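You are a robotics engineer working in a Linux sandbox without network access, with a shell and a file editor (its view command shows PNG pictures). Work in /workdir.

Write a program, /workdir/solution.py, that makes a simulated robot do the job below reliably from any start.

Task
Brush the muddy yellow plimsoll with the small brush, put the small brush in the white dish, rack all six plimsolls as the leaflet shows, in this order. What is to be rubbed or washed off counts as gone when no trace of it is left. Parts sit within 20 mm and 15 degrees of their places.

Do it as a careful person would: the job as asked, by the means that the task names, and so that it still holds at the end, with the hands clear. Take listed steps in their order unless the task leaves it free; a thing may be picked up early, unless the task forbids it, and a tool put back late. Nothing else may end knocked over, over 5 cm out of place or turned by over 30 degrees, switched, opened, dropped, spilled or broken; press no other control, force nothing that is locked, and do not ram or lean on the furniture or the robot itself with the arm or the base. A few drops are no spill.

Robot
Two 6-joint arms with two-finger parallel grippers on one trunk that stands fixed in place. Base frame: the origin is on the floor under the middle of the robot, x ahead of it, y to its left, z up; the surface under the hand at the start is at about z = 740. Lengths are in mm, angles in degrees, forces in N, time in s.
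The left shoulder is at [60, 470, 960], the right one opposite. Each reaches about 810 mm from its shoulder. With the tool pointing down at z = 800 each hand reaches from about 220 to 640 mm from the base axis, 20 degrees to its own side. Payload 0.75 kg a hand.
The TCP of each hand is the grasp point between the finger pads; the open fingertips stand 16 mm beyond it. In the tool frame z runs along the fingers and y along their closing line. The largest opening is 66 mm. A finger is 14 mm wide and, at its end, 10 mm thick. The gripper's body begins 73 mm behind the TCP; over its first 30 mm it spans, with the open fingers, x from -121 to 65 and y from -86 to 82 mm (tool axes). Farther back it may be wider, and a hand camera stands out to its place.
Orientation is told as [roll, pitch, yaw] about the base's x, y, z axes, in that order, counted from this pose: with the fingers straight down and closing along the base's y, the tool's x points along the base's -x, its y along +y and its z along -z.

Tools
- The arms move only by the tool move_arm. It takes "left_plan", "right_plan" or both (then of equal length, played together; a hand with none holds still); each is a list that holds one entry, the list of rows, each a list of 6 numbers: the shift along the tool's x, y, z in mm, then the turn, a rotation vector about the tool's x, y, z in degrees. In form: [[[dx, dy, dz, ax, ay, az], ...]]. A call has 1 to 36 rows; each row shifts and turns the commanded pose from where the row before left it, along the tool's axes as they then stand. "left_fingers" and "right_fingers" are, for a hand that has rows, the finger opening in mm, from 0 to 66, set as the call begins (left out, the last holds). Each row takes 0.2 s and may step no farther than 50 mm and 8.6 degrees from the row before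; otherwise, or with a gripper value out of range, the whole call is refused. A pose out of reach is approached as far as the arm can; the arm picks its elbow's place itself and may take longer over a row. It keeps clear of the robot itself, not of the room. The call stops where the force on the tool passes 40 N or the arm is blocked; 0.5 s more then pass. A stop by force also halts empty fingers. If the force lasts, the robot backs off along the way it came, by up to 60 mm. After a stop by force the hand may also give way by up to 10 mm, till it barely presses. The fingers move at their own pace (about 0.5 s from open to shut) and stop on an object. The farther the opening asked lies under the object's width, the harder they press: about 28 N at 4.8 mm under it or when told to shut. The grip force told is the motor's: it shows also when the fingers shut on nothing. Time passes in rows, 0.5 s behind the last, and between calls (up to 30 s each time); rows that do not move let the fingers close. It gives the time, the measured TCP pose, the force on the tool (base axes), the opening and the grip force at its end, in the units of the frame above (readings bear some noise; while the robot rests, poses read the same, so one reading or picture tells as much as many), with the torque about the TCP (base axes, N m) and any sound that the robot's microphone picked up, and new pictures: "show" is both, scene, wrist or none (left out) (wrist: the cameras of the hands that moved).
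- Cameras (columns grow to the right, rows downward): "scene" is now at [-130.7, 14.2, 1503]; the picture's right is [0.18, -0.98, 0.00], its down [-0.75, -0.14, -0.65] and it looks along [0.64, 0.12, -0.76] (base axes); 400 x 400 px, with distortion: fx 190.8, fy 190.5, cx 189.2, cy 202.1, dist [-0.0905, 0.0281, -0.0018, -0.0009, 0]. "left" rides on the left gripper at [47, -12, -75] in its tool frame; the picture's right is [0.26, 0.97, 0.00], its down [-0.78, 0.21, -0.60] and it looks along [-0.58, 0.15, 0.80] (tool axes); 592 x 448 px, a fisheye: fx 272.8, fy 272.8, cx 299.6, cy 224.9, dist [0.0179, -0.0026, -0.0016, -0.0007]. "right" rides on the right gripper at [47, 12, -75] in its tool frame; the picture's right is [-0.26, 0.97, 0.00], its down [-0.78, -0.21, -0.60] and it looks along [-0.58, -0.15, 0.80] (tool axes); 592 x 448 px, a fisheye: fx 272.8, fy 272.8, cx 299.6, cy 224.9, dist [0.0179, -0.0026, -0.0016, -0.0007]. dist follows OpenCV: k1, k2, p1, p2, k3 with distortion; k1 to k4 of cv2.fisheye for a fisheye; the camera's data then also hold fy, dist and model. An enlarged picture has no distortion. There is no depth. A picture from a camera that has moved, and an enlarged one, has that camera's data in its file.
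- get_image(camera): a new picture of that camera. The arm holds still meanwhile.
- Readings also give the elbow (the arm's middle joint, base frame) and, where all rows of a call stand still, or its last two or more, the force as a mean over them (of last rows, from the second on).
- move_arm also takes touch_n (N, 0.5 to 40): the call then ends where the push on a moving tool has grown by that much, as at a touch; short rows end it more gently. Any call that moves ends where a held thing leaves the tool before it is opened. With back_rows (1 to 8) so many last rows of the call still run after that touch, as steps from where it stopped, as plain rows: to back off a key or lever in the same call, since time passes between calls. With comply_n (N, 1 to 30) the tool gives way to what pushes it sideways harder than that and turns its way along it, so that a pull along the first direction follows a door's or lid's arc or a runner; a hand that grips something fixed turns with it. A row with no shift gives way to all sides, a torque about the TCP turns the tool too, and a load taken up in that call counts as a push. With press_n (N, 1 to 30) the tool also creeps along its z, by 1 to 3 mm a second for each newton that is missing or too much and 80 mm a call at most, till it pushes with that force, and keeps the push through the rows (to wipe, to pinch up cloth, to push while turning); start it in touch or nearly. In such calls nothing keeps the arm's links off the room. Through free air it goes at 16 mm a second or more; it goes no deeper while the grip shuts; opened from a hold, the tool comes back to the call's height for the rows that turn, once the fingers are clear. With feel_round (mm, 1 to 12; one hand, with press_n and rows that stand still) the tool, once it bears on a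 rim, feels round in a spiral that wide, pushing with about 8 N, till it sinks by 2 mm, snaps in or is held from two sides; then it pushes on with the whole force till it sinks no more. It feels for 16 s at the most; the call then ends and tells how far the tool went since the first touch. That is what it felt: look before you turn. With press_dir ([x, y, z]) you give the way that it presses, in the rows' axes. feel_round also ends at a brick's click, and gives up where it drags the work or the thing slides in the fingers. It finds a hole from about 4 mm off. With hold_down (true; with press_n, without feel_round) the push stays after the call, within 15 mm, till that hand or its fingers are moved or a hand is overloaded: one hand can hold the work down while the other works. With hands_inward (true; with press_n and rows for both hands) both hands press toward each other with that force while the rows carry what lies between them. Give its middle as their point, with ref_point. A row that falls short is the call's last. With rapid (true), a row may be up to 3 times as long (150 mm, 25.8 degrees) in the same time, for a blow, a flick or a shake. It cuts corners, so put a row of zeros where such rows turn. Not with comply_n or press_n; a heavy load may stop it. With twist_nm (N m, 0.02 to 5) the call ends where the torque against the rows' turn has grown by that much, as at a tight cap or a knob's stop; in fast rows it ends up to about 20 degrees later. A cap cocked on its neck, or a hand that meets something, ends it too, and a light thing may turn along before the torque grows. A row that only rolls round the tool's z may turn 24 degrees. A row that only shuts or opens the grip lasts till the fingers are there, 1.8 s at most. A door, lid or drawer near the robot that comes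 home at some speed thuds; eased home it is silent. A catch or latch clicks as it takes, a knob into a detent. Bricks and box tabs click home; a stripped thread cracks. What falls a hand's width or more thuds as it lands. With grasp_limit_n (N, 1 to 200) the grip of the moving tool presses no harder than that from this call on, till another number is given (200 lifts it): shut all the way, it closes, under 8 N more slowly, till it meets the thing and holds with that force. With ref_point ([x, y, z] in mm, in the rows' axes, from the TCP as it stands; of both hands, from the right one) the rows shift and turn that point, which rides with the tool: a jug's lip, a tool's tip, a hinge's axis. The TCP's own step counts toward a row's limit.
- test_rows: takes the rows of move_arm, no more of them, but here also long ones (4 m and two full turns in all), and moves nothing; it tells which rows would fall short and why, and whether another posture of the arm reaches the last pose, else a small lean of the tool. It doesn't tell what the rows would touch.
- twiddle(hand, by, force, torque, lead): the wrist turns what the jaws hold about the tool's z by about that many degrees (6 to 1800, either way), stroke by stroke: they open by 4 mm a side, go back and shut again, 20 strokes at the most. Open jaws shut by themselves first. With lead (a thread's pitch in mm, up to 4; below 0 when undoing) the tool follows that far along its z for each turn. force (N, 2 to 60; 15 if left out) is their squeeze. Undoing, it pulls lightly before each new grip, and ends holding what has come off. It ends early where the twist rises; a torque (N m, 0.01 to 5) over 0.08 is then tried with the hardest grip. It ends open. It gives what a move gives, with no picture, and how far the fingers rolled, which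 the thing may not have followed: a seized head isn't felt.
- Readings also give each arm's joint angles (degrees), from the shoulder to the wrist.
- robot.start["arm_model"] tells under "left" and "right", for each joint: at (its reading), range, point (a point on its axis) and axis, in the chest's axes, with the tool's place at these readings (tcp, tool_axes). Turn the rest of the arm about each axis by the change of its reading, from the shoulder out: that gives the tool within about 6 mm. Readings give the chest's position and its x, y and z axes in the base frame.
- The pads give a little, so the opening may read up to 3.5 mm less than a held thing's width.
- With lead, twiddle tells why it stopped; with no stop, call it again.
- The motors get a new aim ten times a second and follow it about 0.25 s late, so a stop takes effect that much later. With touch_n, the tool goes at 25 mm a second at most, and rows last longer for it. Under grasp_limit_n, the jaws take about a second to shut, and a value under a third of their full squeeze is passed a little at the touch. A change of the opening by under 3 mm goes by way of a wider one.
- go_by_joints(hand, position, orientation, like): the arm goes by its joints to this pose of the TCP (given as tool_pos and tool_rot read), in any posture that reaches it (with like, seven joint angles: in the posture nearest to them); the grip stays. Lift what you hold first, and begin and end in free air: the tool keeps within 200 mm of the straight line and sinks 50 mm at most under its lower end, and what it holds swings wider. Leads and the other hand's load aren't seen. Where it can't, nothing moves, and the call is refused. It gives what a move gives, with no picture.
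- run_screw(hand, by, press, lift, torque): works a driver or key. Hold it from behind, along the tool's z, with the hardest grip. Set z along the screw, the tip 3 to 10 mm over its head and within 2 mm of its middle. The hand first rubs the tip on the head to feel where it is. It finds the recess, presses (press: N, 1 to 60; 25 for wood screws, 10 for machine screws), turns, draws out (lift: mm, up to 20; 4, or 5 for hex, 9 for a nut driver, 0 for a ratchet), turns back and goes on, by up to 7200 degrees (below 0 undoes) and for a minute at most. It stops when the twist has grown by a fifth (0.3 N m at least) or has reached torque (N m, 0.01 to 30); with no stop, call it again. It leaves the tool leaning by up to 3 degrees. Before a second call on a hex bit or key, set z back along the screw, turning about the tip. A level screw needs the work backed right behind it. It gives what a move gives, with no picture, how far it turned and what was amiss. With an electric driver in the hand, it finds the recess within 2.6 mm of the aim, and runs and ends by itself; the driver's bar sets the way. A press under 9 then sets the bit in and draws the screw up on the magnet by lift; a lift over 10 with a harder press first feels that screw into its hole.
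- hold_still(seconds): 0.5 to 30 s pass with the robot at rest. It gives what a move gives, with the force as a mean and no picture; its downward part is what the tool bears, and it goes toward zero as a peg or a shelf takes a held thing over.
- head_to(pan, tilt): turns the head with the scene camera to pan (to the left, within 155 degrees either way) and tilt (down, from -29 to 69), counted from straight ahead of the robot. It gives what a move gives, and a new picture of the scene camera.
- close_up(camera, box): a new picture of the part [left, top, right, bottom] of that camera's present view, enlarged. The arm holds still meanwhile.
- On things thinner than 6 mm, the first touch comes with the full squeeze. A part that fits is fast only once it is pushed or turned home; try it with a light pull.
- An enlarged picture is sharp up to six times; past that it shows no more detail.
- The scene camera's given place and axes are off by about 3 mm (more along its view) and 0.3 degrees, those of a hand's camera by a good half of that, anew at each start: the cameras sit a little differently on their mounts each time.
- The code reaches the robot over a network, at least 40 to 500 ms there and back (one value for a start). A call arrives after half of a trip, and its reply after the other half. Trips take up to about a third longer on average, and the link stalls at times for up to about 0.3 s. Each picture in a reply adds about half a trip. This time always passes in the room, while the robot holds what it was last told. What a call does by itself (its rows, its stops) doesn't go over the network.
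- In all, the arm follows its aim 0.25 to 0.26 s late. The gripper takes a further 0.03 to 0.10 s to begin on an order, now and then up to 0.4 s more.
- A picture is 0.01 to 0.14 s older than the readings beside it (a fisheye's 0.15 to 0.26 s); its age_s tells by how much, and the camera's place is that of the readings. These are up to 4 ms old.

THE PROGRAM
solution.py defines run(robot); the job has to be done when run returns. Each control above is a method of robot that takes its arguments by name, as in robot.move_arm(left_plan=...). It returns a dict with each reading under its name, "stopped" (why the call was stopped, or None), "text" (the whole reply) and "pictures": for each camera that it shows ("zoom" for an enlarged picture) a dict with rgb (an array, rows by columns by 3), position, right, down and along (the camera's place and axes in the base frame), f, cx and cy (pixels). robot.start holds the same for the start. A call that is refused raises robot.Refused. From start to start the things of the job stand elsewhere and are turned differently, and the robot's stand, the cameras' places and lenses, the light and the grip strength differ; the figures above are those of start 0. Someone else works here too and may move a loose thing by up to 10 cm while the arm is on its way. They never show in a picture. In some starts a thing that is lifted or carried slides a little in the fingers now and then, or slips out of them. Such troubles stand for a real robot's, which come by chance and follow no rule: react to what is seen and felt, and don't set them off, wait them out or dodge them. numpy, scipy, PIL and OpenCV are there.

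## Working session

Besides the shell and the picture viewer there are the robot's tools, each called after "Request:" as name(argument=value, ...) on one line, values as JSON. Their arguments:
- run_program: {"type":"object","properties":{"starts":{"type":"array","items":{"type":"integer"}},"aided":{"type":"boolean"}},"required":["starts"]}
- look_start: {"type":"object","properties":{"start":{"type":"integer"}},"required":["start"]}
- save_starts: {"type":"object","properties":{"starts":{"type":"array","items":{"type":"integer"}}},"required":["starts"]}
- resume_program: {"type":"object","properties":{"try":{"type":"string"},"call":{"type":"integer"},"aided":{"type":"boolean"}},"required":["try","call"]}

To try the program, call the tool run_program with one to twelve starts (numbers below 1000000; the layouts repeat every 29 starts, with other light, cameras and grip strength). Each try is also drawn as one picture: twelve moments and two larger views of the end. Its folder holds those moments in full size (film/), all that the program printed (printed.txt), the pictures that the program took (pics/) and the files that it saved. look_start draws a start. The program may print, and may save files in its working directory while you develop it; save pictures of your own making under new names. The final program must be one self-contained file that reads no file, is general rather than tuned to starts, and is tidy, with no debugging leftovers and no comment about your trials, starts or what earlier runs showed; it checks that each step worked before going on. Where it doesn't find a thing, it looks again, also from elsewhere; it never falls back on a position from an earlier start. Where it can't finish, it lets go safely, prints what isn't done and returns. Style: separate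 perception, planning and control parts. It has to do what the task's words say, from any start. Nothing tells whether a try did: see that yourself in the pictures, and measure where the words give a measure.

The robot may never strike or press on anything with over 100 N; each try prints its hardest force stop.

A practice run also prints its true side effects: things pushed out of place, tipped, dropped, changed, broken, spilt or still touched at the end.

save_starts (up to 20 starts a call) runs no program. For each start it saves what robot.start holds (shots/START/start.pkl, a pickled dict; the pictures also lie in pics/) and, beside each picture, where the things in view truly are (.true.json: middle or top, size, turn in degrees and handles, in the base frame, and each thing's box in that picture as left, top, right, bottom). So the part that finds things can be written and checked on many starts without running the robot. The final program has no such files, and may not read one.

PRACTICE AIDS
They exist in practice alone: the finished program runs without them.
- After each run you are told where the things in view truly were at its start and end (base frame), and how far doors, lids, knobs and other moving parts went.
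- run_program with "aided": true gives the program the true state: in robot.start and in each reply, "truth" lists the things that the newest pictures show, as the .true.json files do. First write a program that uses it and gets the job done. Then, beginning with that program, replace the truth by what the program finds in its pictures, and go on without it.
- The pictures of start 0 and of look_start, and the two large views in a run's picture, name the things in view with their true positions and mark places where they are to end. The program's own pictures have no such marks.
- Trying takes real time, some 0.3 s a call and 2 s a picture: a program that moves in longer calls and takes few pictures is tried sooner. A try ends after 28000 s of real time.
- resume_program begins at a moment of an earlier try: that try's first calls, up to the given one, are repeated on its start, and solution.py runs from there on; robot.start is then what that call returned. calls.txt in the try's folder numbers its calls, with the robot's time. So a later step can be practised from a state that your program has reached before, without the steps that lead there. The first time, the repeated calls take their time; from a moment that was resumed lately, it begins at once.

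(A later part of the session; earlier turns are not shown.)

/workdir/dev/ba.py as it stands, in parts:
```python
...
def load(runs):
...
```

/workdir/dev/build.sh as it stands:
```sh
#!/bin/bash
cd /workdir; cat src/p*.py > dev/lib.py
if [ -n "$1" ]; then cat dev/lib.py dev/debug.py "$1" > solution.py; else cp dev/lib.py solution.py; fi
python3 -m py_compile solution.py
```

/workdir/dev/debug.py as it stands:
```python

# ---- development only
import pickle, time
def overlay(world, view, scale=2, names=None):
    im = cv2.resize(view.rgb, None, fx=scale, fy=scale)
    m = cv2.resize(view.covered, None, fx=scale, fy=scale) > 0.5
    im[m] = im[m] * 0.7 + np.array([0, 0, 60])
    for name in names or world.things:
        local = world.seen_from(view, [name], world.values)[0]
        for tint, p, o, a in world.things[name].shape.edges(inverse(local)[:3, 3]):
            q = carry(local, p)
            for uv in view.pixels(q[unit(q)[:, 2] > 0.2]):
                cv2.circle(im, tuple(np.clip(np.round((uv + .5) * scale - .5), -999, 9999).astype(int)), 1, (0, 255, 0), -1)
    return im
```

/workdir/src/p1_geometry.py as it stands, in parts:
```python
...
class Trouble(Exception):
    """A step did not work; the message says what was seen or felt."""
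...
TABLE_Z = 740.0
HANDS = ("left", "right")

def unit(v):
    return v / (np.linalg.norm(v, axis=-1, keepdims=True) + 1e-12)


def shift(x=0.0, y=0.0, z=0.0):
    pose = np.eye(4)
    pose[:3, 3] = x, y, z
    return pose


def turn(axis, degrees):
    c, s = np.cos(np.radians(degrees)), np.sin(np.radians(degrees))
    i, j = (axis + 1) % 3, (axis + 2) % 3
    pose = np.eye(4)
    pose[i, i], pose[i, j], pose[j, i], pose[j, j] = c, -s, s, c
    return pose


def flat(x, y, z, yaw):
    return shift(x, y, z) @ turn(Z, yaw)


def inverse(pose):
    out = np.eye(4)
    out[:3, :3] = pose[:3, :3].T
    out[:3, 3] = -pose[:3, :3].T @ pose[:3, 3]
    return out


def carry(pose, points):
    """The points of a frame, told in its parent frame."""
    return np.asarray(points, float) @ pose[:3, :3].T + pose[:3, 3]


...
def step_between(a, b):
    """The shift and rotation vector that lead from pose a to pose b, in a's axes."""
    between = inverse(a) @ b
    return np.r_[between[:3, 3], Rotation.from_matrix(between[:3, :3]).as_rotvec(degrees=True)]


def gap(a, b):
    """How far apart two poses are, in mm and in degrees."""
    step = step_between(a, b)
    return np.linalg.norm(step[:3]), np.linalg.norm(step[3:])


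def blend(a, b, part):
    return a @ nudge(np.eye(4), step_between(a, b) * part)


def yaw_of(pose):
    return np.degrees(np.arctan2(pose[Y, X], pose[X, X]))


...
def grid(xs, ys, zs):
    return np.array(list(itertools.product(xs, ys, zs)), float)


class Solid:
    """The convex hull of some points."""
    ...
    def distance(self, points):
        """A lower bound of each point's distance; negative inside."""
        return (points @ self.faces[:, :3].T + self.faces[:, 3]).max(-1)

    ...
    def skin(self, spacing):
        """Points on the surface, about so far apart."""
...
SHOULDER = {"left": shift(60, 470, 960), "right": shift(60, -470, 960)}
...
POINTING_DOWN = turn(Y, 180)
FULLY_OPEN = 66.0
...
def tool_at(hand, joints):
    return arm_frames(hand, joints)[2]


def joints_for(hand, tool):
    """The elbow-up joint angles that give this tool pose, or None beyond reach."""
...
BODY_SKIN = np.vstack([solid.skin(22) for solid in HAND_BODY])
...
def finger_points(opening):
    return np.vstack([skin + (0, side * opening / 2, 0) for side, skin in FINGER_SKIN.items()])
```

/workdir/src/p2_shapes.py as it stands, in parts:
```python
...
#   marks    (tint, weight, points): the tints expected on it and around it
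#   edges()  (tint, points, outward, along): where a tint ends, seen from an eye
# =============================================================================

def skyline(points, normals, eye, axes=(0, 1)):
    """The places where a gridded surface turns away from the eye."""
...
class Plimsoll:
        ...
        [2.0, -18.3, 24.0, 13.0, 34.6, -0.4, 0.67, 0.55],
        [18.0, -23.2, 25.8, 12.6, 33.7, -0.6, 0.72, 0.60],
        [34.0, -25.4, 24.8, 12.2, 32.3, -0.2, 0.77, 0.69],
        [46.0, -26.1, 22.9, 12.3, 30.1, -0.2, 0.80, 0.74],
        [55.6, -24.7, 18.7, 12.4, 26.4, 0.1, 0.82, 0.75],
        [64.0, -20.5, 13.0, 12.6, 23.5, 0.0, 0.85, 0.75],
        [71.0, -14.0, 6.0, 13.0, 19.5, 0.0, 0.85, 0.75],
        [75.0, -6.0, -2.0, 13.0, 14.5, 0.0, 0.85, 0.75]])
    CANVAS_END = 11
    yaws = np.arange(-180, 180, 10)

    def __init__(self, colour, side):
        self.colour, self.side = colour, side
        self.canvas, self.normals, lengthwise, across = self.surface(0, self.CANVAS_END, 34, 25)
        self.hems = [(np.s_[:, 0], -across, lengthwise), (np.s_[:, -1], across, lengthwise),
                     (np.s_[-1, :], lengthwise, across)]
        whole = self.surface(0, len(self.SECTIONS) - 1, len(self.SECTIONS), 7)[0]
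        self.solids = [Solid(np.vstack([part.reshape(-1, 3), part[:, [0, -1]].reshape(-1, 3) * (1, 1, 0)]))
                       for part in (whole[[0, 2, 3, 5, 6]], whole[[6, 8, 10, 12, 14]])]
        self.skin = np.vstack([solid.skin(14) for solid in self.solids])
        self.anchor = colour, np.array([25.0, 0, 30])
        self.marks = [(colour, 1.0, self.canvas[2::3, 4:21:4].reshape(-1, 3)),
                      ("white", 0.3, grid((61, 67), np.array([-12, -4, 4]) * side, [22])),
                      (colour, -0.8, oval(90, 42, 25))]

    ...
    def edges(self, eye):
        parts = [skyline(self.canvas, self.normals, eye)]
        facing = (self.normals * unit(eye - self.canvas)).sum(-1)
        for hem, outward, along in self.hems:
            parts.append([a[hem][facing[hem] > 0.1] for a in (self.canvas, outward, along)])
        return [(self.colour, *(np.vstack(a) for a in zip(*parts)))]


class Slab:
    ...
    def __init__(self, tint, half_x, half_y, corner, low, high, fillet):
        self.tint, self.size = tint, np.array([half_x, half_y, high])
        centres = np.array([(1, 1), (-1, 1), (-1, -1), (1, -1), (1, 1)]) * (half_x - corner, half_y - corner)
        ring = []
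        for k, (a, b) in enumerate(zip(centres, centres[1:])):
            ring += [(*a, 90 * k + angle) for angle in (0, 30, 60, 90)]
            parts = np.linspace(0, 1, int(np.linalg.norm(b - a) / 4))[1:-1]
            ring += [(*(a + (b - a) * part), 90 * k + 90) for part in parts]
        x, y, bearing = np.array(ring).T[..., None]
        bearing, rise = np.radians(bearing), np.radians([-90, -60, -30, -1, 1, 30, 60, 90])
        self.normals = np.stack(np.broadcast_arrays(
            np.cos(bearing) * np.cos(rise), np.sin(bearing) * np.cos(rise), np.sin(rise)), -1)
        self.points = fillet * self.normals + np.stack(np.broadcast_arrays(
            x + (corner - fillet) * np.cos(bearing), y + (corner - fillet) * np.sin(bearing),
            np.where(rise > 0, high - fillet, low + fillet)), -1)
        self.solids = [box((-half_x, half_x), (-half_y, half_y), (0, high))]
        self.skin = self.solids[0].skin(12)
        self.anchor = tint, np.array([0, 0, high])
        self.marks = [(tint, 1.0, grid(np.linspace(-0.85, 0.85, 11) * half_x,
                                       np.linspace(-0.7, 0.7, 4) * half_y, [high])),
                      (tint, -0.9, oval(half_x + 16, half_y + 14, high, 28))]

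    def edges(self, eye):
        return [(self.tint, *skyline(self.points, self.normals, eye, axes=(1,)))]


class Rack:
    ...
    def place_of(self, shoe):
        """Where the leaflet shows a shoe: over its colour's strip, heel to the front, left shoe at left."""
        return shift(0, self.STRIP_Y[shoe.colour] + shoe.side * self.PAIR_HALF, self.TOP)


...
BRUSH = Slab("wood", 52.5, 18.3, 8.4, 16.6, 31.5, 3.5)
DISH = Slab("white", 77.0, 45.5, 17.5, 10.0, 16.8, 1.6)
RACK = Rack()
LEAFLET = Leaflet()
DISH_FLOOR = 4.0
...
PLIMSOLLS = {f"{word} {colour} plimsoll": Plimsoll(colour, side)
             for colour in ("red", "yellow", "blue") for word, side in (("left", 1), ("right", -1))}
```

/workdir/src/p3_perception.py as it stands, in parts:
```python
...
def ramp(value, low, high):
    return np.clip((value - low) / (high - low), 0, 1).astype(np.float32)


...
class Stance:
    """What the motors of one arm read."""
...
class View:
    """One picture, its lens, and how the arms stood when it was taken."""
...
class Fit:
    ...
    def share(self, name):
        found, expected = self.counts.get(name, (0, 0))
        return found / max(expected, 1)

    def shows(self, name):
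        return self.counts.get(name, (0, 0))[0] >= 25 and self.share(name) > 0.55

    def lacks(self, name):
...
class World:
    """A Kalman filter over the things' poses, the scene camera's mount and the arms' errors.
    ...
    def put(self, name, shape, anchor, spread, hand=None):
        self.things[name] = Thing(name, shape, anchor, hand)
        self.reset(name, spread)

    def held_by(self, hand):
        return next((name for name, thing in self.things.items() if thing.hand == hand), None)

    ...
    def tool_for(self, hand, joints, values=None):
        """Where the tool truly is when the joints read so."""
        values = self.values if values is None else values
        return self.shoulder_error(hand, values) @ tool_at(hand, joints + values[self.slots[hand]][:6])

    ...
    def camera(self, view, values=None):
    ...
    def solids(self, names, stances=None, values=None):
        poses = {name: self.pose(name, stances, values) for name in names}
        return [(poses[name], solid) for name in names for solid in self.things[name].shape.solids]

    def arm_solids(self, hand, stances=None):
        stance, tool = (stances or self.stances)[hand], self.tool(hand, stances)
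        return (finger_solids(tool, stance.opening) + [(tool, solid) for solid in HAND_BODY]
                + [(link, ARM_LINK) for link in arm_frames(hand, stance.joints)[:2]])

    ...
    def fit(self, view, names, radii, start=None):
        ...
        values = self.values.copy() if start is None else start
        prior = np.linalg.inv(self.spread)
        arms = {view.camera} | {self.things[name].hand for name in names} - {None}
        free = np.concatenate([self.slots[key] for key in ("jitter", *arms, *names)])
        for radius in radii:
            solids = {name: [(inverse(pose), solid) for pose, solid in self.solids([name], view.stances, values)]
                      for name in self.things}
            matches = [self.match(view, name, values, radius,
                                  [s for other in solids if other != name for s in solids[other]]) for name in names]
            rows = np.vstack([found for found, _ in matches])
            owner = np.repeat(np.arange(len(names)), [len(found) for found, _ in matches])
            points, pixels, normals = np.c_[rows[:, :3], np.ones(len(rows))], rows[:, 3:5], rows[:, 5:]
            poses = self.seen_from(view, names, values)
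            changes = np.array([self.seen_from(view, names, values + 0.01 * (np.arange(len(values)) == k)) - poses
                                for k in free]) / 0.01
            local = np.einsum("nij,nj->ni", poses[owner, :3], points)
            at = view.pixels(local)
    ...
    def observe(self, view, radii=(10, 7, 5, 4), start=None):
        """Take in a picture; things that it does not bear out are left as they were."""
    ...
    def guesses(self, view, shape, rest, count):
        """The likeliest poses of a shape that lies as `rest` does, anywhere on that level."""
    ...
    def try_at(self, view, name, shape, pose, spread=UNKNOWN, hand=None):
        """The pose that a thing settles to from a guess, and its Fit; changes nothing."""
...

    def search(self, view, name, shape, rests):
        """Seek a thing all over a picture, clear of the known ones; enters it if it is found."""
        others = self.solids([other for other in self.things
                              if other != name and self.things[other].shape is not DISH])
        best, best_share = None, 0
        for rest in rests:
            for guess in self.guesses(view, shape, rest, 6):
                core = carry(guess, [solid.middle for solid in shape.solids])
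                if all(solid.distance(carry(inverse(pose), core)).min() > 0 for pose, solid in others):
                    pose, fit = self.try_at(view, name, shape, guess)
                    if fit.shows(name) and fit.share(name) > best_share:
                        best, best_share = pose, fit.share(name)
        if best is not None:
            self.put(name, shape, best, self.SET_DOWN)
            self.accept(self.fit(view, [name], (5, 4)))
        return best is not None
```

View /workdir/dev/m.png

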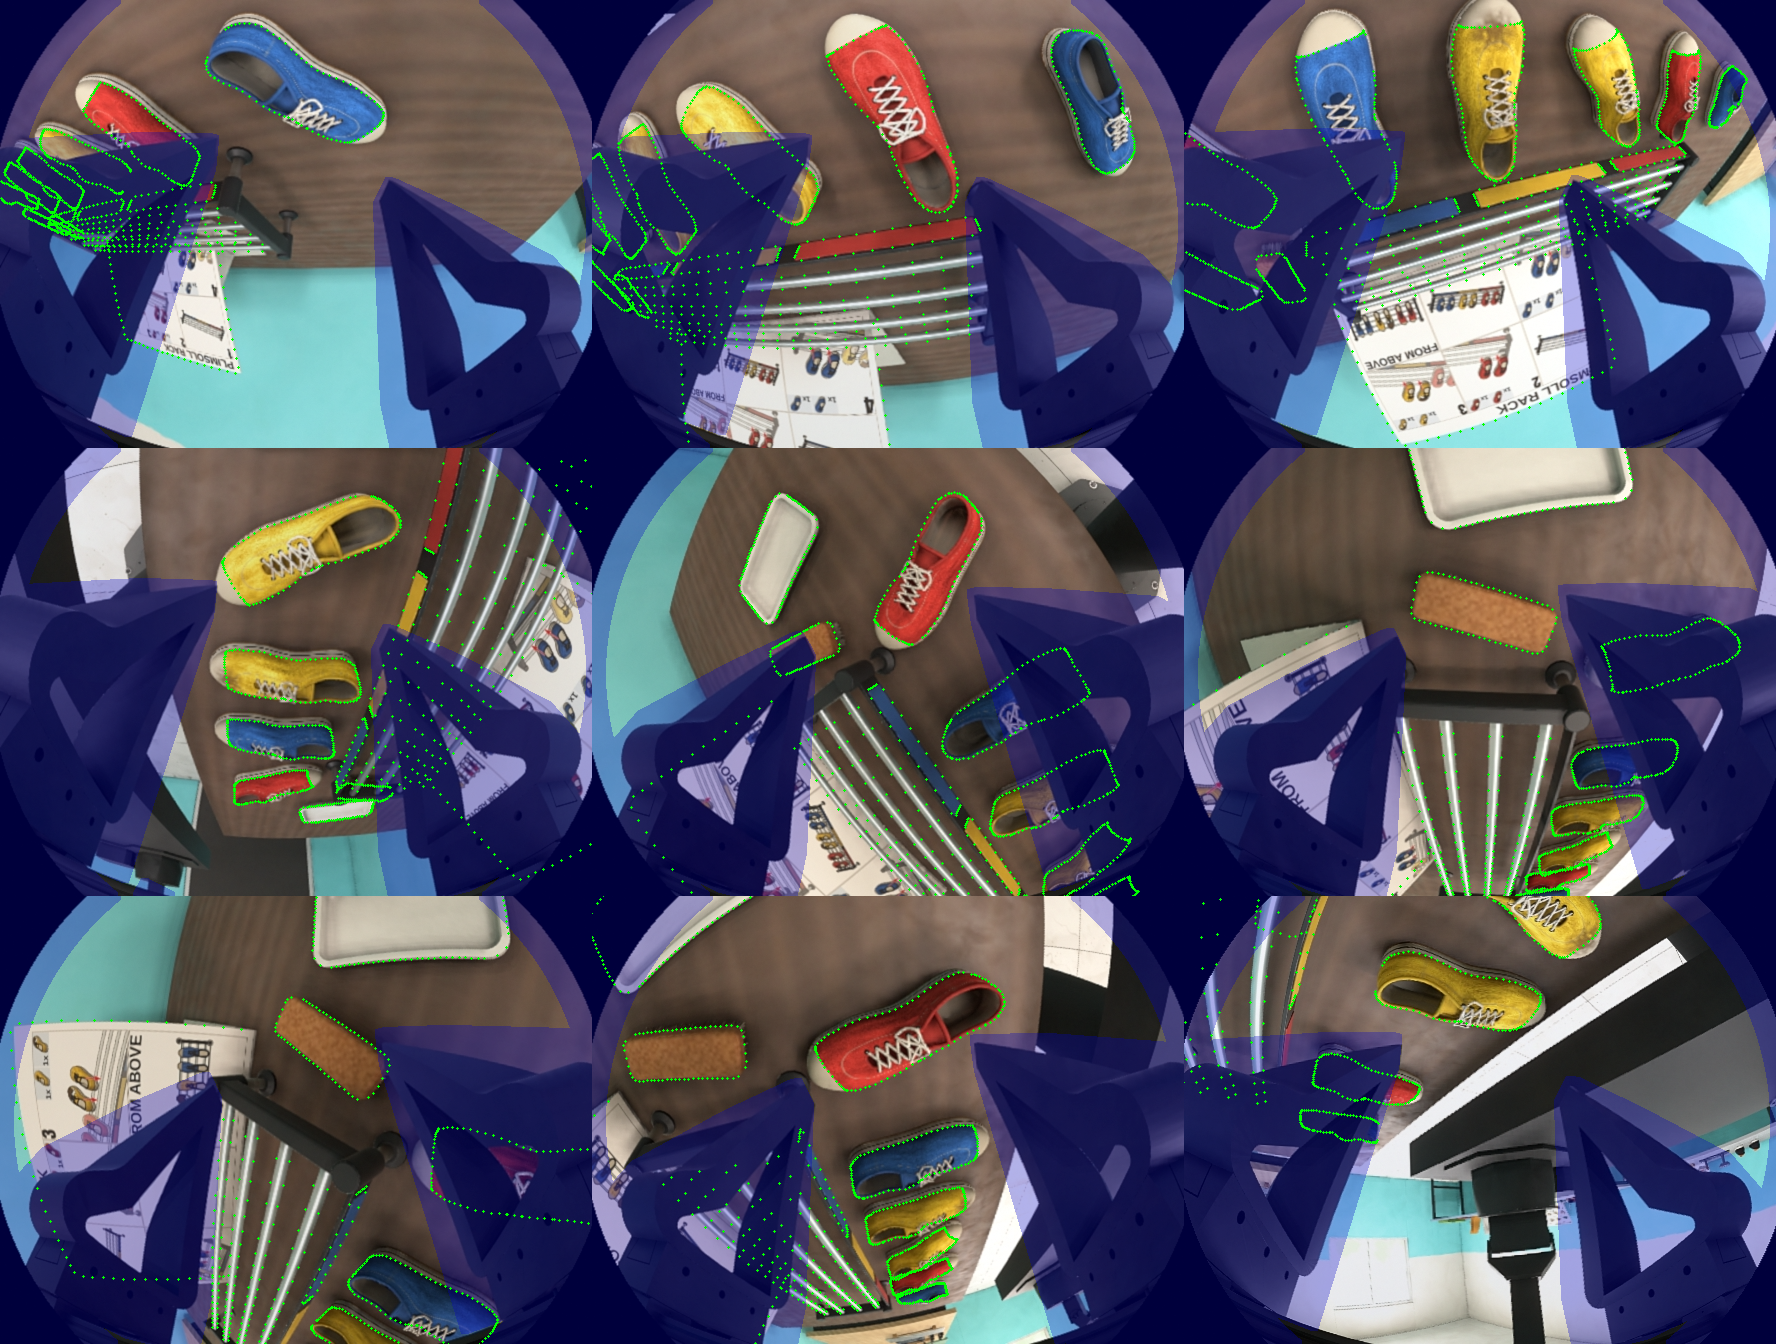

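```bash
cd /workdir; python3 - <<'E'
import pickle,json,numpy as np
s=pickle.load(open('shots/0/start.pkl','rb'))
print(s.keys())
print(s['arm_model']['left'])
print({k:(v if k!='rgb' else v.shape) for k,v in s['pictures']['scene'].items()})
for i in range(29):
    T={t['name']:t for t in json.load(open(f'shots/{i}/pics/000_scene.true.json'))['things'] if 'centre' in t}
    print(i,' | '.join(f"{n[:8]} {T[n]['centre'][0]:.0f},{T[n]['centre'][1]:.0f},{T[n]['yaw']:.0f}" if n in T else '--' for n in ['muddy yellow plimsoll','left blue plimsoll','left red plimsoll','small brush','white dish']))
E
cat dev/lay.py | head -40
```

```text
dict_keys(['stopped', 'text', 't', 'left_tool_pos', 'left_tool_rot', 'left_ft_force', 'left_wrist_torque', 'left_gripper_width', 'left_grasp_force', 'left_joint angles', 'left_elbow', 'right_tool_pos', 'right_tool_rot', 'right_ft_force', 'right_wrist_torque', 'right_gripper_width', 'right_grasp_force', 'right_joint angles', 'right_elbow', 'chest position', 'chest axes', 'head pan, tilt', 'pictures', 'arm_model'])
{'at': [50.46, 8.37, 0.0, 76.51, 0.15, 96.03, 50.22], 'range': [[-175.0, 175.0], [-104.0, 70.0], [0.0, 0.0], [2.0, 178.0], [-175.0, 175.0], [-105.0, 126.0], [-175.0, 175.0]], 'point': [[60.0, 470.0, -48.0], [60.0, 470.0, 0.0], [60.0, 470.0, 0.0], [125.3, 390.9, 288.1], [252.1, 237.3, 306.0], [315.5, 160.5, 314.9], [314.3, 161.6, 210.2]], 'axis': [[0.0, 0.0, -1.0], [0.7712, 0.6366, 0.0], [0.0, 0.0, 0.0], [0.7712, 0.6366, 0.0], [-0.6341, 0.7681, -0.0892], [0.7713, 0.6364, -0.0027], [0.0122, -0.0105, 0.9999]], 'slides': [False, False, False, False, False, False, False], 'tcp': [313.2, 162.6, 115.2], 'tool_axes': [[-0.9999, 0.0036, 0.0114], [0.0038, 0.9999, 0.0105], [-0.0114, 0.0105, -0.9999]]}
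{'position': array([-130.7,   14.2, 1503. ]), 'right': array([ 0.1838, -0.983 ,  0.    ]), 'down': array([-0.7456, -0.1394, -0.6516]), 'along': array([ 0.6405,  0.1197, -0.7586]), 'f': 190.8, 'cx': 189.2, 'cy': 202.1, 'fy': 190.5, 'dist': array([-0.0905,  0.0281, -0.0018, -0.0009,  0.    ]), 'model': 'radial', 'age_s': 0.019, 'rgb': (400, 400, 3)}
0 muddy ye 358,151,-169 | left blu 334,25,171 | left red 359,-121,8 | small br 523,-98,12 | white di 439,-258,-53
1 muddy ye 363,146,-177 | left blu 358,42,-177 | left red 369,-89,22 | small br 530,-119,-16 | white di 504,-239,-76
2 muddy ye 348,166,173 | left blu 337,22,174 | left red 342,-143,-10 | small br 503,-131,0 | white di 427,-253,-90
3 muddy ye 305,187,-178 | left blu 307,32,-170 | left red 300,-115,8 | small br 483,56,13 | white di 535,-214,-93
4 muddy ye 345,183,177 | left blu 327,63,172 | left red 334,-66,0 | small br 484,-105,-25 | --
5 muddy ye 376,149,178 | left blu 368,40,167 | left red 336,-80,13 | small br 487,-112,-8 | white di 574,-268,-69
6 muddy ye 313,158,174 | left blu 287,47,172 | left red 299,-55,2 | small br 540,-41,-10 | white di 453,-207,-84
7 muddy ye 382,115,158 | left blu 337,-1,-171 | left red 353,-109,4 | small br 513,-110,-10 | white di 466,-221,-79
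8 muddy ye 422,4,-165 | left blu 402,-139,170 | left red 385,-263,15 | small br 554,-137,9 | white di 622,-379,-108
9 muddy ye 369,118,175 | left blu 329,4,168 | left red 335,-105,6 | small br 601,-115,6 | white di 546,-262,-56
10 muddy ye 369,136,-170 | left blu 338,2,168 | left red 328,-97,10 | small br 613,-133,-24 | white di 453,-239,-62
11 muddy ye 311,79,-179 | left blu 293,-37,179 | left red 297,-205,3 | small br 571,-155,-11 | white di 496,-288,-114
12 muddy ye 304,24,179 | left blu 294,-85,-169 | left red 298,-265,1 | small br 550,-250,-32 | white di 535,-413,-114
13 muddy ye 380,138,-169 | left blu 376,38,-172 | left red 353,-99,-6 | small br 518,-106,-15 | white di 405,-246,-114
14 muddy ye 371,149,-153 | left blu 342,13,-175 | left red 341,-76,8 | small br 580,-142,1 | white di 625,-245,-81
15 muddy ye 326,132,179 | left blu 293,-93,172 | left red 287,-185,8 | small br 597,-163,3 | white di 534,-265,-98
16 muddy ye 376,164,179 | left blu 333,36,156 | left red 339,-105,-3 | small br 563,-96,10 | white di 544,-246,-125
17 muddy ye 379,151,-173 | left blu 354,-8,-164 | left red 346,-134,7 | small br 597,-100,13 | white di 573,-258,-72
18 muddy ye 383,143,151 | left blu 356,9,179 | left red 334,-98,23 | small br 489,-101,-17 | white di 578,-227,-108
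19 muddy ye 314,109,173 | left blu 301,-9,-165 | left red 322,-155,-14 | small br 566,-162,-13 | white di 412,-303,-119
20 muddy ye 334,157,175 | left blu 378,55,160 | left red 341,-159,-26 | small br 603,-97,-4 | white di 553,-259,-103
21 muddy ye 355,162,180 | left blu 342,54,-160 | left red 337,-122,-10 | small br 577,-160,-12 | white di 528,-261,-84
22 muddy ye 347,159,-180 | left blu 378,2,-171 | left red 344,-135,-11 | small br 583,-119,20 | white di 527,-259,-114
23 muddy ye 309,-46,-178 | left blu 294,-160,-180 | left red 310,-251,11 | small br 538,-258,14 | white di 462,-396,-102
24 muddy ye 369,109,-180 | left blu 352,21,-169 | left red 373,-75,0 | small br 555,-108,-15 | white di 622,-227,-104
25 muddy ye 320,102,158 | left blu 327,-4,172 | left red 312,-162,-12 | small br 496,-136,-15 | white di 492,-280,-72
26 muddy ye 351,128,168 | left blu 339,-18,162 | left red 343,-152,1 | small br 527,-133,-39 | white di 468,-257,-81
27 muddy ye 377,122,164 | left blu 341,-15,-166 | left red 334,-144,15 | small br 503,-110,12 | white di 569,-264,-65
28 muddy ye 337,113,175 | left blu 372,18,-173 | left red 348,-116,23 | small br 529,-108,1 | white di 549,-263,-95
import json,glob,pickle
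for s in range(29):
    th={}
    for c in ['scene','left','right']:
        for t in json.load(open(f'shots/{s}/pics/000_{c}.true.json'))['things']:
            th[t['name']]=t
    d=pickle.load(open(f'shots/{s}/start.pkl','rb'))
    print('S',s,d['left_tool_pos'],d['right_tool_pos'],d['head pan, tilt'],d['pictures']['scene']['position'])
    out=[]
    for n,t in sorted(th.items(),key=lambda kv:-(kv[1].get('centre') or kv[1].get('top'))[1]):
        c=t.get('centre') or t.get('top')
        if n=='dish': continue
        out.append(f"{''.join(w[0] for w in n.split())}({c[0]:.0f},{c[1]:.0f},{c[2]:.0f}|{t['yaw']:.0f}|{'x'.join('%d'%v for v in t['size']) if s<3 or 'plimsoll' not in n[-8:] else t['size'][0]})")
    print('   ',' '.join(out))
```

```bash
cd /workdir; python3 - <<'E'
import re
p='src/p2_shapes.py';s=open(p).read()
s=s.replace("""#   edges()  (tint, points, outward, along): where a tint ends, seen from an eye
""","""#   edges()  (tint, points, outward, along): where a tint ends, seen from an eye
# What is carried also gives its skin, its width between the fingers, and
#   holds    (cost, point): where the TCP may take it
""")
s=s.replace("""    CANVAS_END = 11
    yaws = np.arange(-180, 180, 10)
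""","""    CANVAS_END = 11
    yaws = np.arange(-180, 180, 10)
    width = 39.0
""")
s=s.replace("""        self.anchor = colour, np.array([25.0, 0, 30])
""","""        self.holds = [(cost, (x, side * y, 24)) for cost, x, y in ((0, -25, 2.3), (0.2, -38, 1.4), (0.6, -50, 0.8))]
        self.anchor = colour, np.array([25.0, 0, 30])
""")
s=s.replace("""        self.anchor = tint, np.array([0, 0, high])
""","""        self.width = 2 * half_y
        self.holds = [(abs(x) / 40, (x, 0, 24)) for x in (0, -15, 15, -30, 30)]
        self.anchor = tint, np.array([0, 0, high])
""")
open(p,'w').write(s)
p='src/p3_perception.py';s=open(p).read()
s=s.replace("""        return self.counts.get(name, (0, 0))[0] >= 25 and self.share(name) > 0.55
""","""        return self.counts.get(name, (0, 0))[0] >= 25 and self.share(name) > least
""").replace("def shows(self, name):","def shows(self, name, least=0.55):")
s=s.replace('''    def search(self, view, name, shape, rests):
        """Seek a thing all over a picture, clear of the known ones; enters it if it is found."""
        others = self.solids([other for other in self.things
                              if other != name and self.things[other].shape is not DISH])
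        best, best_share = None, 0
        for rest in rests:
            for guess in self.guesses(view, shape, rest, 6):
                core = carry(guess, [solid.middle for solid in shape.solids])
                if all(solid.distance(carry(inverse(pose), core)).min() > 0 for pose, solid in others):
                    pose, fit = self.try_at(view, name, shape, guess)
                    if fit.shows(name) and fit.share(name) > best_share:
                        best, best_share = pose, fit.share(name)
        if best is not None:
''','''    def vacant(self, name, shape, pose):
        """Whether no other known thing takes up that place."""
        core = carry(pose, [solid.middle for solid in shape.solids])
        others = [other for other, thing in self.things.items() if other != name and thing.shape is not DISH]
        return all(solid.distance(carry(inverse(place), core)).min() > 0 for place, solid in self.solids(others))

    def search(self, view, name, shape, rests, least):
        """Seek a thing all over a picture; enters it if that share of its outline is borne out."""
        best = None
        for rest in rests:
            for guess in self.guesses(view, shape, rest, 5):
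                if self.vacant(name, shape, guess):
                    pose, fit = self.try_at(view, name, shape, guess)
                    if fit.shows(name, least):
                        best, least = pose, fit.share(name)
        if best is not None:
''')
open(p,'w').write(s)
E
cat > src/p4_planning.py <<'E'

# =============================================================================
# Planning
# =============================================================================

JOINT_LOW = np.array([-170, -90, 30, -130, 18, -170])
JOINT_HIGH = np.array([170, 66, 160, 130, 120, 170])
LEANS = (0, 10, -10, 20, -20, 30, -30, 40, -40)
HOVER = 65.0
PARKED = {"left": shift(250, 600, 1080) @ POINTING_DOWN, "right": shift(250, -560, 1080) @ POINTING_DOWN}


def raised(pose, height):
    return shift(z=height) @ pose


def hand_points(opening):
    return np.vstack([finger_points(opening), BODY_SKIN])


class Obstacles:
    """A snapshot of placed solids above the table."""

    def __init__(self, parts):
        self.parts = [(inverse(pose), solid) for pose, solid in parts]
        corners = [carry(pose, solid.corners) for pose, solid in parts]
        self.low = np.array([c.min(0) for c in corners]).reshape(-1, 3)
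        self.high = np.array([c.max(0) for c in corners]).reshape(-1, 3)

    def clearance(self, pose, points, enough=30.0):
        """The least distance of the placed points from any solid, up to what is enough."""
        points = carry(pose, points)
        near = ((self.low - enough < points.max(0)) & (self.high + enough > points.min(0))).all(1)
        least = min(enough, 2 * (points[:, Z].min() - TABLE_Z))
        for k in np.flatnonzero(near):
            back, solid = self.parts[k]
            least = min(least, solid.distance(carry(back, points)).min())
        return least


@dataclass
class Leg:
    """One hand takes a thing with the tool at `grasp` in the thing's frame, and sets it down at `goal`."""
    hand: str
    grasp: np.ndarray
    goal: np.ndarray
    cost: float


class Planner:
    def __init__(self, world):
        self.world = world

    def obstacles(self, but=(), arm=None):
        parts = self.world.solids([name for name in self.world.things if name not in but])
        return Obstacles(parts + (self.world.arm_solids(arm) if arm else []))

    def reach(self, hand, tool):
        """The joint readings for a tool pose, or None where the arm would be near a limit."""
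        joints = self.world.joints_for(hand, tool)
        return joints if joints is not None and (joints > JOINT_LOW).all() and (joints < JOINT_HIGH).all() else None

    # ---- grasps

    @staticmethod
    def grasps(shape):
        """(cost, tool pose in the thing's frame): across its width, leaning along its length."""
        return [(cost + (lean / 25) ** 2, shift(*point) @ turn(Y, lean) @ turn(Z, flip) @ POINTING_DOWN)
                for cost, point in shape.holds for lean in LEANS for flip in (0, 180)]

    def strain(self, hand, tool):
        """A cost for being at a pose and above it with a stretched arm; infinite out of reach."""
        joints = [self.reach(hand, raised(tool, height)) for height in (HOVER, 0)]
        if any(q is None for q in joints) or abs(joints[0] - joints[1]).max() > 45:
            return np.inf
        return sum(ramp(q[2], 50, 30) + ramp(q[4], 35, 18) for q in joints) / 2

    @staticmethod
    def tightness(shape, pose, grasp, obstacles):
        """A cost for coming down on a thing with open fingers; infinite where the hand would touch."""
        if min(s.distance(carry(grasp, BODY_SKIN)).min() for s in shape.solids) < 6:
            return np.inf
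        points = hand_points(shape.width + 14)
        room = min(obstacles.clearance(raised(pose @ grasp, height), points, 12) for height in (0, 20, 40))
        return (12 - room) / 6 if room > 2.5 else np.inf

    def grasp_costs(self, name, pose, obstacles, wanted=None):
        """The cost of each grasp of each hand, with the thing at a pose; only of the wanted ones if given."""
        shape = self.world.things[name].shape
        grasps = self.grasps(shape)
        costs = np.full((len(HANDS), len(grasps)), np.inf)
        for k, (cost, grasp) in enumerate(grasps):
            for h, hand in enumerate(HANDS):
                if wanted is None or wanted[h, k]:
                    costs[h, k] = cost / 2 + self.strain(hand, pose @ grasp)
            if np.isfinite(costs[:, k]).any():
                costs[:, k] += self.tightness(shape, pose, grasp, obstacles)
        return costs

    def cheapest(self, name, costs, goal):
        h, k = np.unravel_index(np.argmin(costs), costs.shape)
        return Leg(HANDS[h], self.grasps(self.world.things[name].shape)[k][1], goal, costs[h, k])

    def next_leg(self, name, goals, stops, into=()):
        """The first leg of the cheapest way to one of the goals: straight there, or by way of a stop."""
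        obstacles = self.obstacles([name])
        taking = self.grasp_costs(name, self.world.pose(name), obstacles)
        if not np.isfinite(taking).any():
            raise Trouble(f"no hand can get at the {name}")
        leaving = [self.grasp_costs(name, goal, self.obstacles([name, *into])) for goal in goals]
        best = min((self.cheapest(name, taking + costs, goal) for costs, goal in zip(leaving, goals)),
                   key=lambda leg: leg.cost)
        leaving = np.min(leaving, axis=0)
        for price, stop in stops() if best.cost > 5 else ():
            there = self.grasp_costs(name, stop, obstacles, np.isfinite(taking) | np.isfinite(leaving))
            leg = self.cheapest(name, taking + there + (there + leaving).min() + price + 2, stop)
            best = min(best, leg, key=lambda leg: leg.cost)
        if not np.isfinite(best.cost):
            raise Trouble(f"no way was found to move the {name}")
        return best

    # ---- free places

    def free_places(self, name, ground, count=60):
        """(cost, pose): roomy places between the arms, on the table's known ground or on the rack."""
        shape, rack = self.world.things[name].shape, self.world.pose("rack")
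        obstacles, upper = self.obstacles([name]), shape.skin[shape.skin[:, Z] > 14]
        places = []
        for x, y, yaw in grid(np.arange(200, 600, 25), np.arange(-200, 201, 25), np.arange(-180, 180, 22.5)):
            pose = flat(x, y, TABLE_Z, yaw)
            if ground.distance(carry(pose, shape.skin * (1, 1, 0))).max() < 0:
                room = obstacles.clearance(pose, upper, 28)
                if room > 14:
                    places.append(((28 - room) / 14 + abs(y) / 300, pose))
        places.sort(key=lambda place: place[0])
        places = places[:4 * count][::max(1, min(4, len(places) // count))]
        beside = self.obstacles([name, "rack"])
        for y in np.arange(-200, 201, 25) if isinstance(shape, Plimsoll) else ():
            for yaw in (0, 180):
                pose = rack @ flat(0, y, RACK.TOP, yaw)
                if abs(pose[Y, 3]) < 120 and beside.clearance(pose, upper) > 20:
                    places.append((2.0, pose))
        return places

    # ---- paths

    def lifted(self, hand, tool, height, drawn_in):
        """Joints for the tool at least so high and drawn in towards the shoulder, further if need be."""
        inward = unit((SHOULDER[hand][:3, 3] - tool[:3, 3]) * (1, 1, 0))
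        for far in np.arange(drawn_in, drawn_in + 160, 20):
            joints = self.reach(hand, shift(*inward * far) @ raised(tool, max(0, height - tool[Z, 3])))
            if joints is not None:
                return joints
        return None

    def line(self, hand, goal):
        """Joint waypoints that take the tool straight to a pose."""
        start = self.world.tool(hand)
        far, turned = gap(start, goal)
        parts = np.linspace(0, 1, int(max(far / 10, turned / 4)) + 2)[1:]
        path = [self.world.joints_for(hand, blend(start, goal, part)) for part in parts]
        if any(joints is None for joints in path):
            raise Trouble(f"the {hand} hand can't reach that far")
        return path

    def route(self, hand, goal, opening):
        """Joint waypoints that take the hand and its load to a pose, clear of everything."""
        world, held = self.world, self.world.held_by(hand)
        start, first, last = world.tool(hand), world.stances[hand].joints, self.reach(hand, goal)
        if last is None:
            raise Trouble(f"the {hand} hand can't reach that far")
        points = hand_points(opening)
        if held:
            points = np.vstack([points, carry(world.grip(held), world.things[held].shape.skin)])
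        obstacles = self.obstacles([held], other(hand))
        ends = [(tool[:3, 3], obstacles.clearance(tool, points) - 3) for tool in (start, goal)]

        def spare(path):
            least = np.inf
            for a, b in zip([first] + path, path):
                for joints in np.linspace(a, b, int((abs(b - a) / (2, 2, 2, 5, 4, 6)).max()) + 2)[1:]:
                    tool = world.tool_for(hand, joints)
                    needed = min(22, *(room + np.linalg.norm(tool[:3, 3] - end) / 8 for end, room in ends))
                    least = min(least, obstacles.clearance(tool, points) - needed)
                    if least < -12:
                        return least
            return least

        paths = [[last]]
        for drawn_in, height in itertools.product((0, 70, 150), (870, 910, 950, 1000, 1060)):
            out, back = (self.lifted(hand, tool, height, drawn_in) for tool in (start, goal))
            paths += [[joints for joints in via if joints is not None] + [last] for via in ([out], [back], [out, back])]
        best, most = None, -12
        for path in paths:
            room = spare(path)
            if room >= 0:
                return path
            if room > most:
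                best, most = path, room
        if best is None:
            raise Trouble(f"no clear path was found for the {hand} hand")
        return best

    def lookouts(self, hand, point):
        """Tool poses from which the hand's camera sees a point, each from another side."""
        towards = (point - SHOULDER[hand][:3, 3]) * (1, 1, 0)
        bearing = np.degrees(np.arctan2(towards[Y], towards[X]))
        spot = SHOULDER[hand][:3, 3] + unit(towards) * np.clip(np.linalg.norm(towards) - 60, 300, 500)
        return [flat(spot[X], spot[Y], height, bearing + yaw) @ POINTING_DOWN
                for height, yaw in ((960, 0), (925, 50), (925, -50))]

E
sed -i 's/^def unit(v):/def other(hand):\n    return HANDS[1 - HANDS.index(hand)]\n\n\ndef unit(v):/' src/p1_geometry.py
sed -i 's/\bother for other, thing in self.things.items() if other != name and/key for key, thing in self.things.items() if key != name and/; s/\[s for other in solids if other != name for s in solids\[other\]\]/[s for key in solids if key != name for s in solids[key]]/' src/p3_perception.py
cat > src/p5_control.py <<'E'

# =============================================================================
# Control: the arms
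# =============================================================================

BRISK, CAREFUL, CREEPING = 35.0, 14.0, 5.0      # mm a row
MOST_ROWS, STILL = 36, [0.0] * 6


class Arm:
    """Turns joint paths into rows, leading each joint by the lag that its friction causes."""

    def __init__(self, hand, stance):
        self.hand, self.opening = hand, FULLY_OPEN
        self.lag = np.array([[0.2, 0.35, 0.45, 0.2, 0.2, 0.2], [-0.2, -1.0, -0.35, -0.2, -0.2, -0.2]])
        self.rest_at(stance)

    def rest_at(self, stance):
        """Take the command to be where the arm stands, as it is at the start and after a stop."""
        self.aim, self.aimed, self.way = stance.tool, stance.joints, np.zeros(6)

    def rows(self, stance, path, pace):
        rows, self.way = [], np.zeros(6)
        aims = [self.aimed]
        for a, b in zip([stance.joints] + path, path):
            self.way = np.where(abs(b - a) > 0.05, np.sign(b - a), self.way)
            lead = np.select([self.way > 0, self.way < 0], self.lag, self.aimed - stance.joints)
            aims += list(np.linspace(a, b, int(abs(b - a).max() / 0.5) + 2)[1:] + lead)
        fine = [self.aim] + [tool_at(self.hand, joints) for a, b in zip(aims, aims[1:])
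                             for joints in np.linspace(a, b, int(abs(b - a).max() / 0.5) + 2)[1:]]
        steps = np.array([gap(a, b) for a, b in zip(fine, fine[1:])])
        done = np.r_[0, np.cumsum(np.maximum(steps[:, 0] / pace, steps[:, 1] / min(7.5, pace / 3)))]
        for place in np.interp(np.linspace(0, done[-1], int(done[-1]) + 2)[1:], done, np.arange(len(fine))):
            k = min(int(place), len(fine) - 2)
            aim = blend(fine[k], fine[k + 1], place - k)
            rows.append(step_between(self.aim, aim).tolist())
            self.aim = aim
        self.aimed = aims[-1]
        return rows

    def learn(self, stance):
        lag = np.clip(self.aimed - stance.joints, -2.5, 2.5)
        self.lag = np.where([self.way > 0, self.way < 0], lag, self.lag)


class Motion:
    """Moves the hands and keeps the world's record of how they stand."""

    def __init__(self, robot, world, planner):
        self.robot, self.world, self.planner = robot, world, planner
        self.note(robot.start)
        self.arms = {hand: Arm(hand, world.stances[hand]) for hand in HANDS}

    def note(self, reply):
        self.world.stances = {hand: Stance(reply, hand) for hand in HANDS}
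        return reply

    def send(self, hand, rows, **options):
        arm = self.arms[hand]
        for first in range(0, len(rows), MOST_ROWS):
            reply = self.note(self.robot.move_arm(**{f"{hand}_plan": [rows[first:first + MOST_ROWS]],
                                                     f"{hand}_fingers": float(arm.opening)}, **options))
            if reply["stopped"] or "out of reach" in reply["text"]:
                arm.rest_at(self.world.stances[hand])
                raise Trouble(f"the {hand} arm stopped: {reply['stopped'] or 'out of reach'}")

    def follow(self, hand, path, pace, free=True):
        """Go along joint waypoints; only moves through free air tell the joints' lag."""
        arm = self.arms[hand]
        self.send(hand, arm.rows(self.world.stances[hand], path, pace) + [STILL] * 2)
        if free:
            arm.learn(self.world.stances[hand])

    def travel(self, hand, tool):
        self.follow(hand, self.planner.route(hand, tool, self.arms[hand].opening), BRISK)

    def slide(self, hand, tool, pace=CAREFUL, free=True):
        self.follow(hand, self.planner.line(hand, tool), pace, free)

    def settle(self, hand, tool, pace=CAREFUL):
        """Go straight to a pose and correct till the hand is there."""
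        for _ in range(4):
            far, turned = gap(self.world.tool(hand), tool)
            if far < 1.5 and turned < 0.8:
                return
            self.slide(hand, tool, pace)
        if gap(self.world.tool(hand), tool)[0] > 6:
            raise Trouble(f"the {hand} hand is held up short of its aim")

    def fingers(self, hand, opening):
        self.arms[hand].opening = opening
        self.send(hand, [STILL] * 4)
        return self.world.stances[hand].opening

    def park(self, hand):
        if gap(self.world.tool(hand), PARKED[hand])[0] > 40:
            self.travel(hand, PARKED[hand])


# =============================================================================
# Control: the cameras
# =============================================================================

SHAPES = {"rack": RACK, "leaflet": LEAFLET, "dish": DISH, **PLIMSOLLS, "brush": BRUSH}
WORK_AREA = grid((170, 760), (-520, 720), [TABLE_Z])


class Lookout:
    """Takes pictures and keeps the world up to date with them."""

    def __init__(self, robot, world, motion):
        self.robot, self.world, self.motion = robot, world, motion
        self.head = View("scene", robot.start["pictures"]["scene"], world.stances)

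    def from_hand(self, hand):
        reply = self.motion.note(self.robot.get_image(camera=hand))
        return self.world.view(hand, reply["pictures"][hand])

    def zoom(self, whole, points, least):
        """An enlarged square of a camera's picture around the points, at least so many pixels wide."""
        pixels = whole.pixels(carry(inverse(self.world.camera(whole)), points))
        size = np.array(whole.rgb.shape[1::-1])
        side = min(max(least, np.ptp(pixels, axis=0).max()), size.min())
        corner = np.clip((pixels.min(0) + pixels.max(0) - side) / 2, 0, size - side)
        reply = self.robot.close_up(camera=whole.camera, box=[int(v) for v in (*corner, *(corner + side))])
        return self.world.view(whole.camera, self.motion.note(reply)["pictures"]["zoom"])

    def overview(self):
        return self.zoom(self.head, WORK_AREA, 100)

    def close_view(self, point, taken=()):
        """The sharpest picture of a place from the head; one already taken, if it is well inside that."""
        for view in taken:
            pixel = view.pixels(carry(inverse(self.world.camera(view)), point))
            if abs(pixel / view.rgb.shape[1::-1] - 0.5).max() < 0.24:
                return view
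        return self.zoom(self.head, [point], 66)

    def rests(self, name):
        """The ways in which a thing may be lying."""
        levels = [TABLE_Z] + ([TABLE_Z + RACK.TOP] if name in PLIMSOLLS else [])
        return [shift(z=level) for level in levels]

    def find(self, name, overview, taken):
        world, shape, rests = self.world, SHAPES[name], self.rests(name)
        if shape in (RACK, LEAFLET):
            return world.search(overview, name, shape, rests, 0.5)
        tried = []
        for rest in rests:
            for guess in world.guesses(overview, shape, rest, 6):
                if world.vacant(name, shape, guess):
                    view = self.close_view(guess[:3, 3], taken)
                    if view not in taken:
                        taken.append(view)
                    if view not in tried and world.search(view, name, shape, rests, 0.76):
                        return True
                    tried.append(view)
        return False

    def survey(self):
        """Find, from the head, all that isn't known; returns what is still missing."""
        overview, taken = self.overview(), []
        missing = [name for name in SHAPES if name not in self.world.things and not self.find(name, overview, taken)]
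        for view in taken:
            self.world.observe(view)
        return missing

    def calibrate(self, hand, poses):
        known = 0
        for tool in poses:
            self.motion.travel(hand, tool)
            view = self.from_hand(hand)
            known += bool(self.world.observe(view) if known else self.world.calibrate(view))
        if known < 2:
            raise Trouble(f"the {hand} camera's pictures don't match the head's")

    def confirm(self, hand, name):
        """Look with the hand; the thing has to be where it is thought to be."""
        fit = self.world.observe(self.from_hand(hand))
        if not fit.shows(name):
            raise Trouble(f"the {name} is not where it was")
        return fit


# =============================================================================
# Control: taking and leaving
# =============================================================================

class Handling:
    def __init__(self, world, planner, motion, lookout):
        self.world, self.planner, self.motion, self.lookout = world, planner, motion, lookout

    def grip(self, hand, name, grasp):
        """Come down on a thing, looking on the way, and shut the fingers on it."""
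        world, motion, shape = self.world, self.motion, SHAPES[name]
        motion.arms[hand].opening = shape.width + 20
        motion.travel(hand, raised(world.pose(name) @ grasp, HOVER))
        for height in (42, 0):
            self.lookout.confirm(hand, name)
            motion.settle(hand, raised(world.pose(name) @ grasp, height))
        pose = world.pose(name)
        width = motion.fingers(hand, 0)
        if abs(width - shape.width) > 9:
            raise Trouble(f"the fingers shut to {width:.0f} mm on the {name}")
        world.put(name, shape, inverse(world.tool(hand)) @ pose, World.IN_HAND, hand)

    def pick(self, hand, name, grasp):
        self.grip(hand, name, grasp)
        self.motion.slide(hand, raised(self.world.tool(hand), HOVER))
        self.lookout.confirm(hand, name)

    def let_go(self, hand):
        """Open the fingers a little and draw them up."""
        world, name = self.world, self.world.held_by(hand)
        pose = world.pose(name)
        self.motion.fingers(hand, SHAPES[name].width + 12)
        world.put(name, SHAPES[name], flat(*pose[:3, 3], yaw_of(pose)), [4, 4, 3, 2, 2, 4])
        self.motion.slide(hand, raised(world.tool(hand), HOVER))
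        self.lookout.confirm(hand, name)

    def place(self, hand, goal):
        world, motion, name = self.world, self.motion, self.world.held_by(hand)
        motion.travel(hand, raised(goal @ inverse(world.grip(name)), HOVER))
        for height in (30, 6):
            self.lookout.confirm(hand, name)
            motion.settle(hand, raised(goal @ inverse(world.grip(name)), height))
        motion.slide(hand, raised(goal @ inverse(world.grip(name)), -1), CREEPING, free=False)
        self.let_go(hand)

E
cat >> dev/debug.py <<'E'

np.set_printoptions(precision=1, suppress=True, linewidth=200)
class Spy:
    """Wraps the robot: logs calls."""
    def __init__(self, robot):
        self.robot, self.start, self.Refused, self.log, self.truth = robot, robot.start, robot.Refused, [], {}
    def __getattr__(self, name):
        def call(**k):
            r = getattr(self.robot, name)(**k)
            self.n = len(self.log) + 1
            self.log.append((name, k, r))
            for t in r.get('truth', []) or []:
                if 'centre' in t: self.truth[t['name'].replace('muddy', 'left')] = t
            if name == 'move_arm':
                h = 'left' if 'left_plan' in k else 'right'
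                print(f"  #{self.n} t{r['t']:.0f} {h} rows {len(k[h+'_plan'][0])} pos {r[h+'_tool_pos']} F {r[h+'_ft_force']} w {r[h+'_gripper_width']} g {r[h+'_grasp_force']}", r['stopped'] or '', *[l for l in r['text'].splitlines() if 'sound' in l or 'reach' in l])
            return r
        return call
_obs = World.observe
_count = [0]
def _observe(self, view, *a, **k):
    fit = _obs(self, view, *a, **k)
    _count[0] += 1
    print(f"  obs {_count[0]} {view.camera}", ' '.join(f"{''.join(w[0] for w in n.split()) if ' ' in n else n}:{a}/{b}" for n, (a, b) in fit.counts.items() if b > 10),
          *[f"grip {step_between(t.anchor, self.grip(n))}" for n, t in self.things.items() if t.hand])
    cv2.imwrite(f'obs{_count[0]:03d}.jpg', overlay(self, view, 1)[:, :, ::-1])
    return fit
World.observe = _observe
E
cat > dev/e1.py <<'E'

def run(robot):
    robot = Spy(robot)
    world = World(); planner = Planner(world); motion = Motion(robot, world, planner)
    lookout = Lookout(robot, world, motion); handling = Handling(world, planner, motion, lookout)
    for h in HANDS: motion.park(h)
    print('missing', lookout.survey())
    for n in world.things: print(n, world.pose(n)[:3, 3], round(yaw_of(world.pose(n))))
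    for h, n in (('left', 'right yellow plimsoll'), ('right', 'left red plimsoll')):
        lookout.calibrate(h, planner.lookouts(h, world.pose(n)[:3, 3])); motion.park(h)
    ground = Solid(np.vstack([carry(p, s.corners) for p, s in world.solids(world.things)] + [[[400, 0, 0]]]) * (1, 1, 0) + np.array([[[0, 0, 700]], [[0, 0, 800]]]).reshape(2, 1, 3)[0] ) if 0 else None
    pts = np.vstack([carry(p, s.corners) for p, s in world.solids(world.things)]) * (1, 1, 0)
    ground = Solid(np.vstack([pts, pts + (0, 0, 1000)]))
    def move(name, goals, into=()):
        for _ in range(3):
            t0 = time.time()
            leg = planner.next_leg(name, goals(), lambda: planner.free_places(name, ground), into)
            print(name, leg.hand, 'cost', leg.cost, 'goal', leg.goal[:3, 3], yaw_of(leg.goal), 'grasp', leg.grasp[:3, 3], leg.grasp[:3, 2], 'plan s', time.time() - t0)
            motion.park(other(leg.hand))
            handling.pick(leg.hand, name, leg.grasp)
            handling.place(leg.hand, leg.goal)
            print('placed', step_between(leg.goal, world.pose(name)))
            if any(gap(leg.goal, g)[0] < 10 and gap(leg.goal, g)[1] < 10 for g in goals()): return
    try:
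        move('brush', lambda: [world.pose('dish') @ flat(0, 0, DISH_FLOOR, a) for a in (0, 180)], ['dish'])
        for n, s in PLIMSOLLS.items(): move(n, lambda: [world.pose('rack') @ RACK.place_of(s)])
        for h in HANDS: motion.park(h)
    except Trouble as t: print('TROUBLE', t)
E
dev/build.sh dev/e1.py
```

```text
(no output)
```

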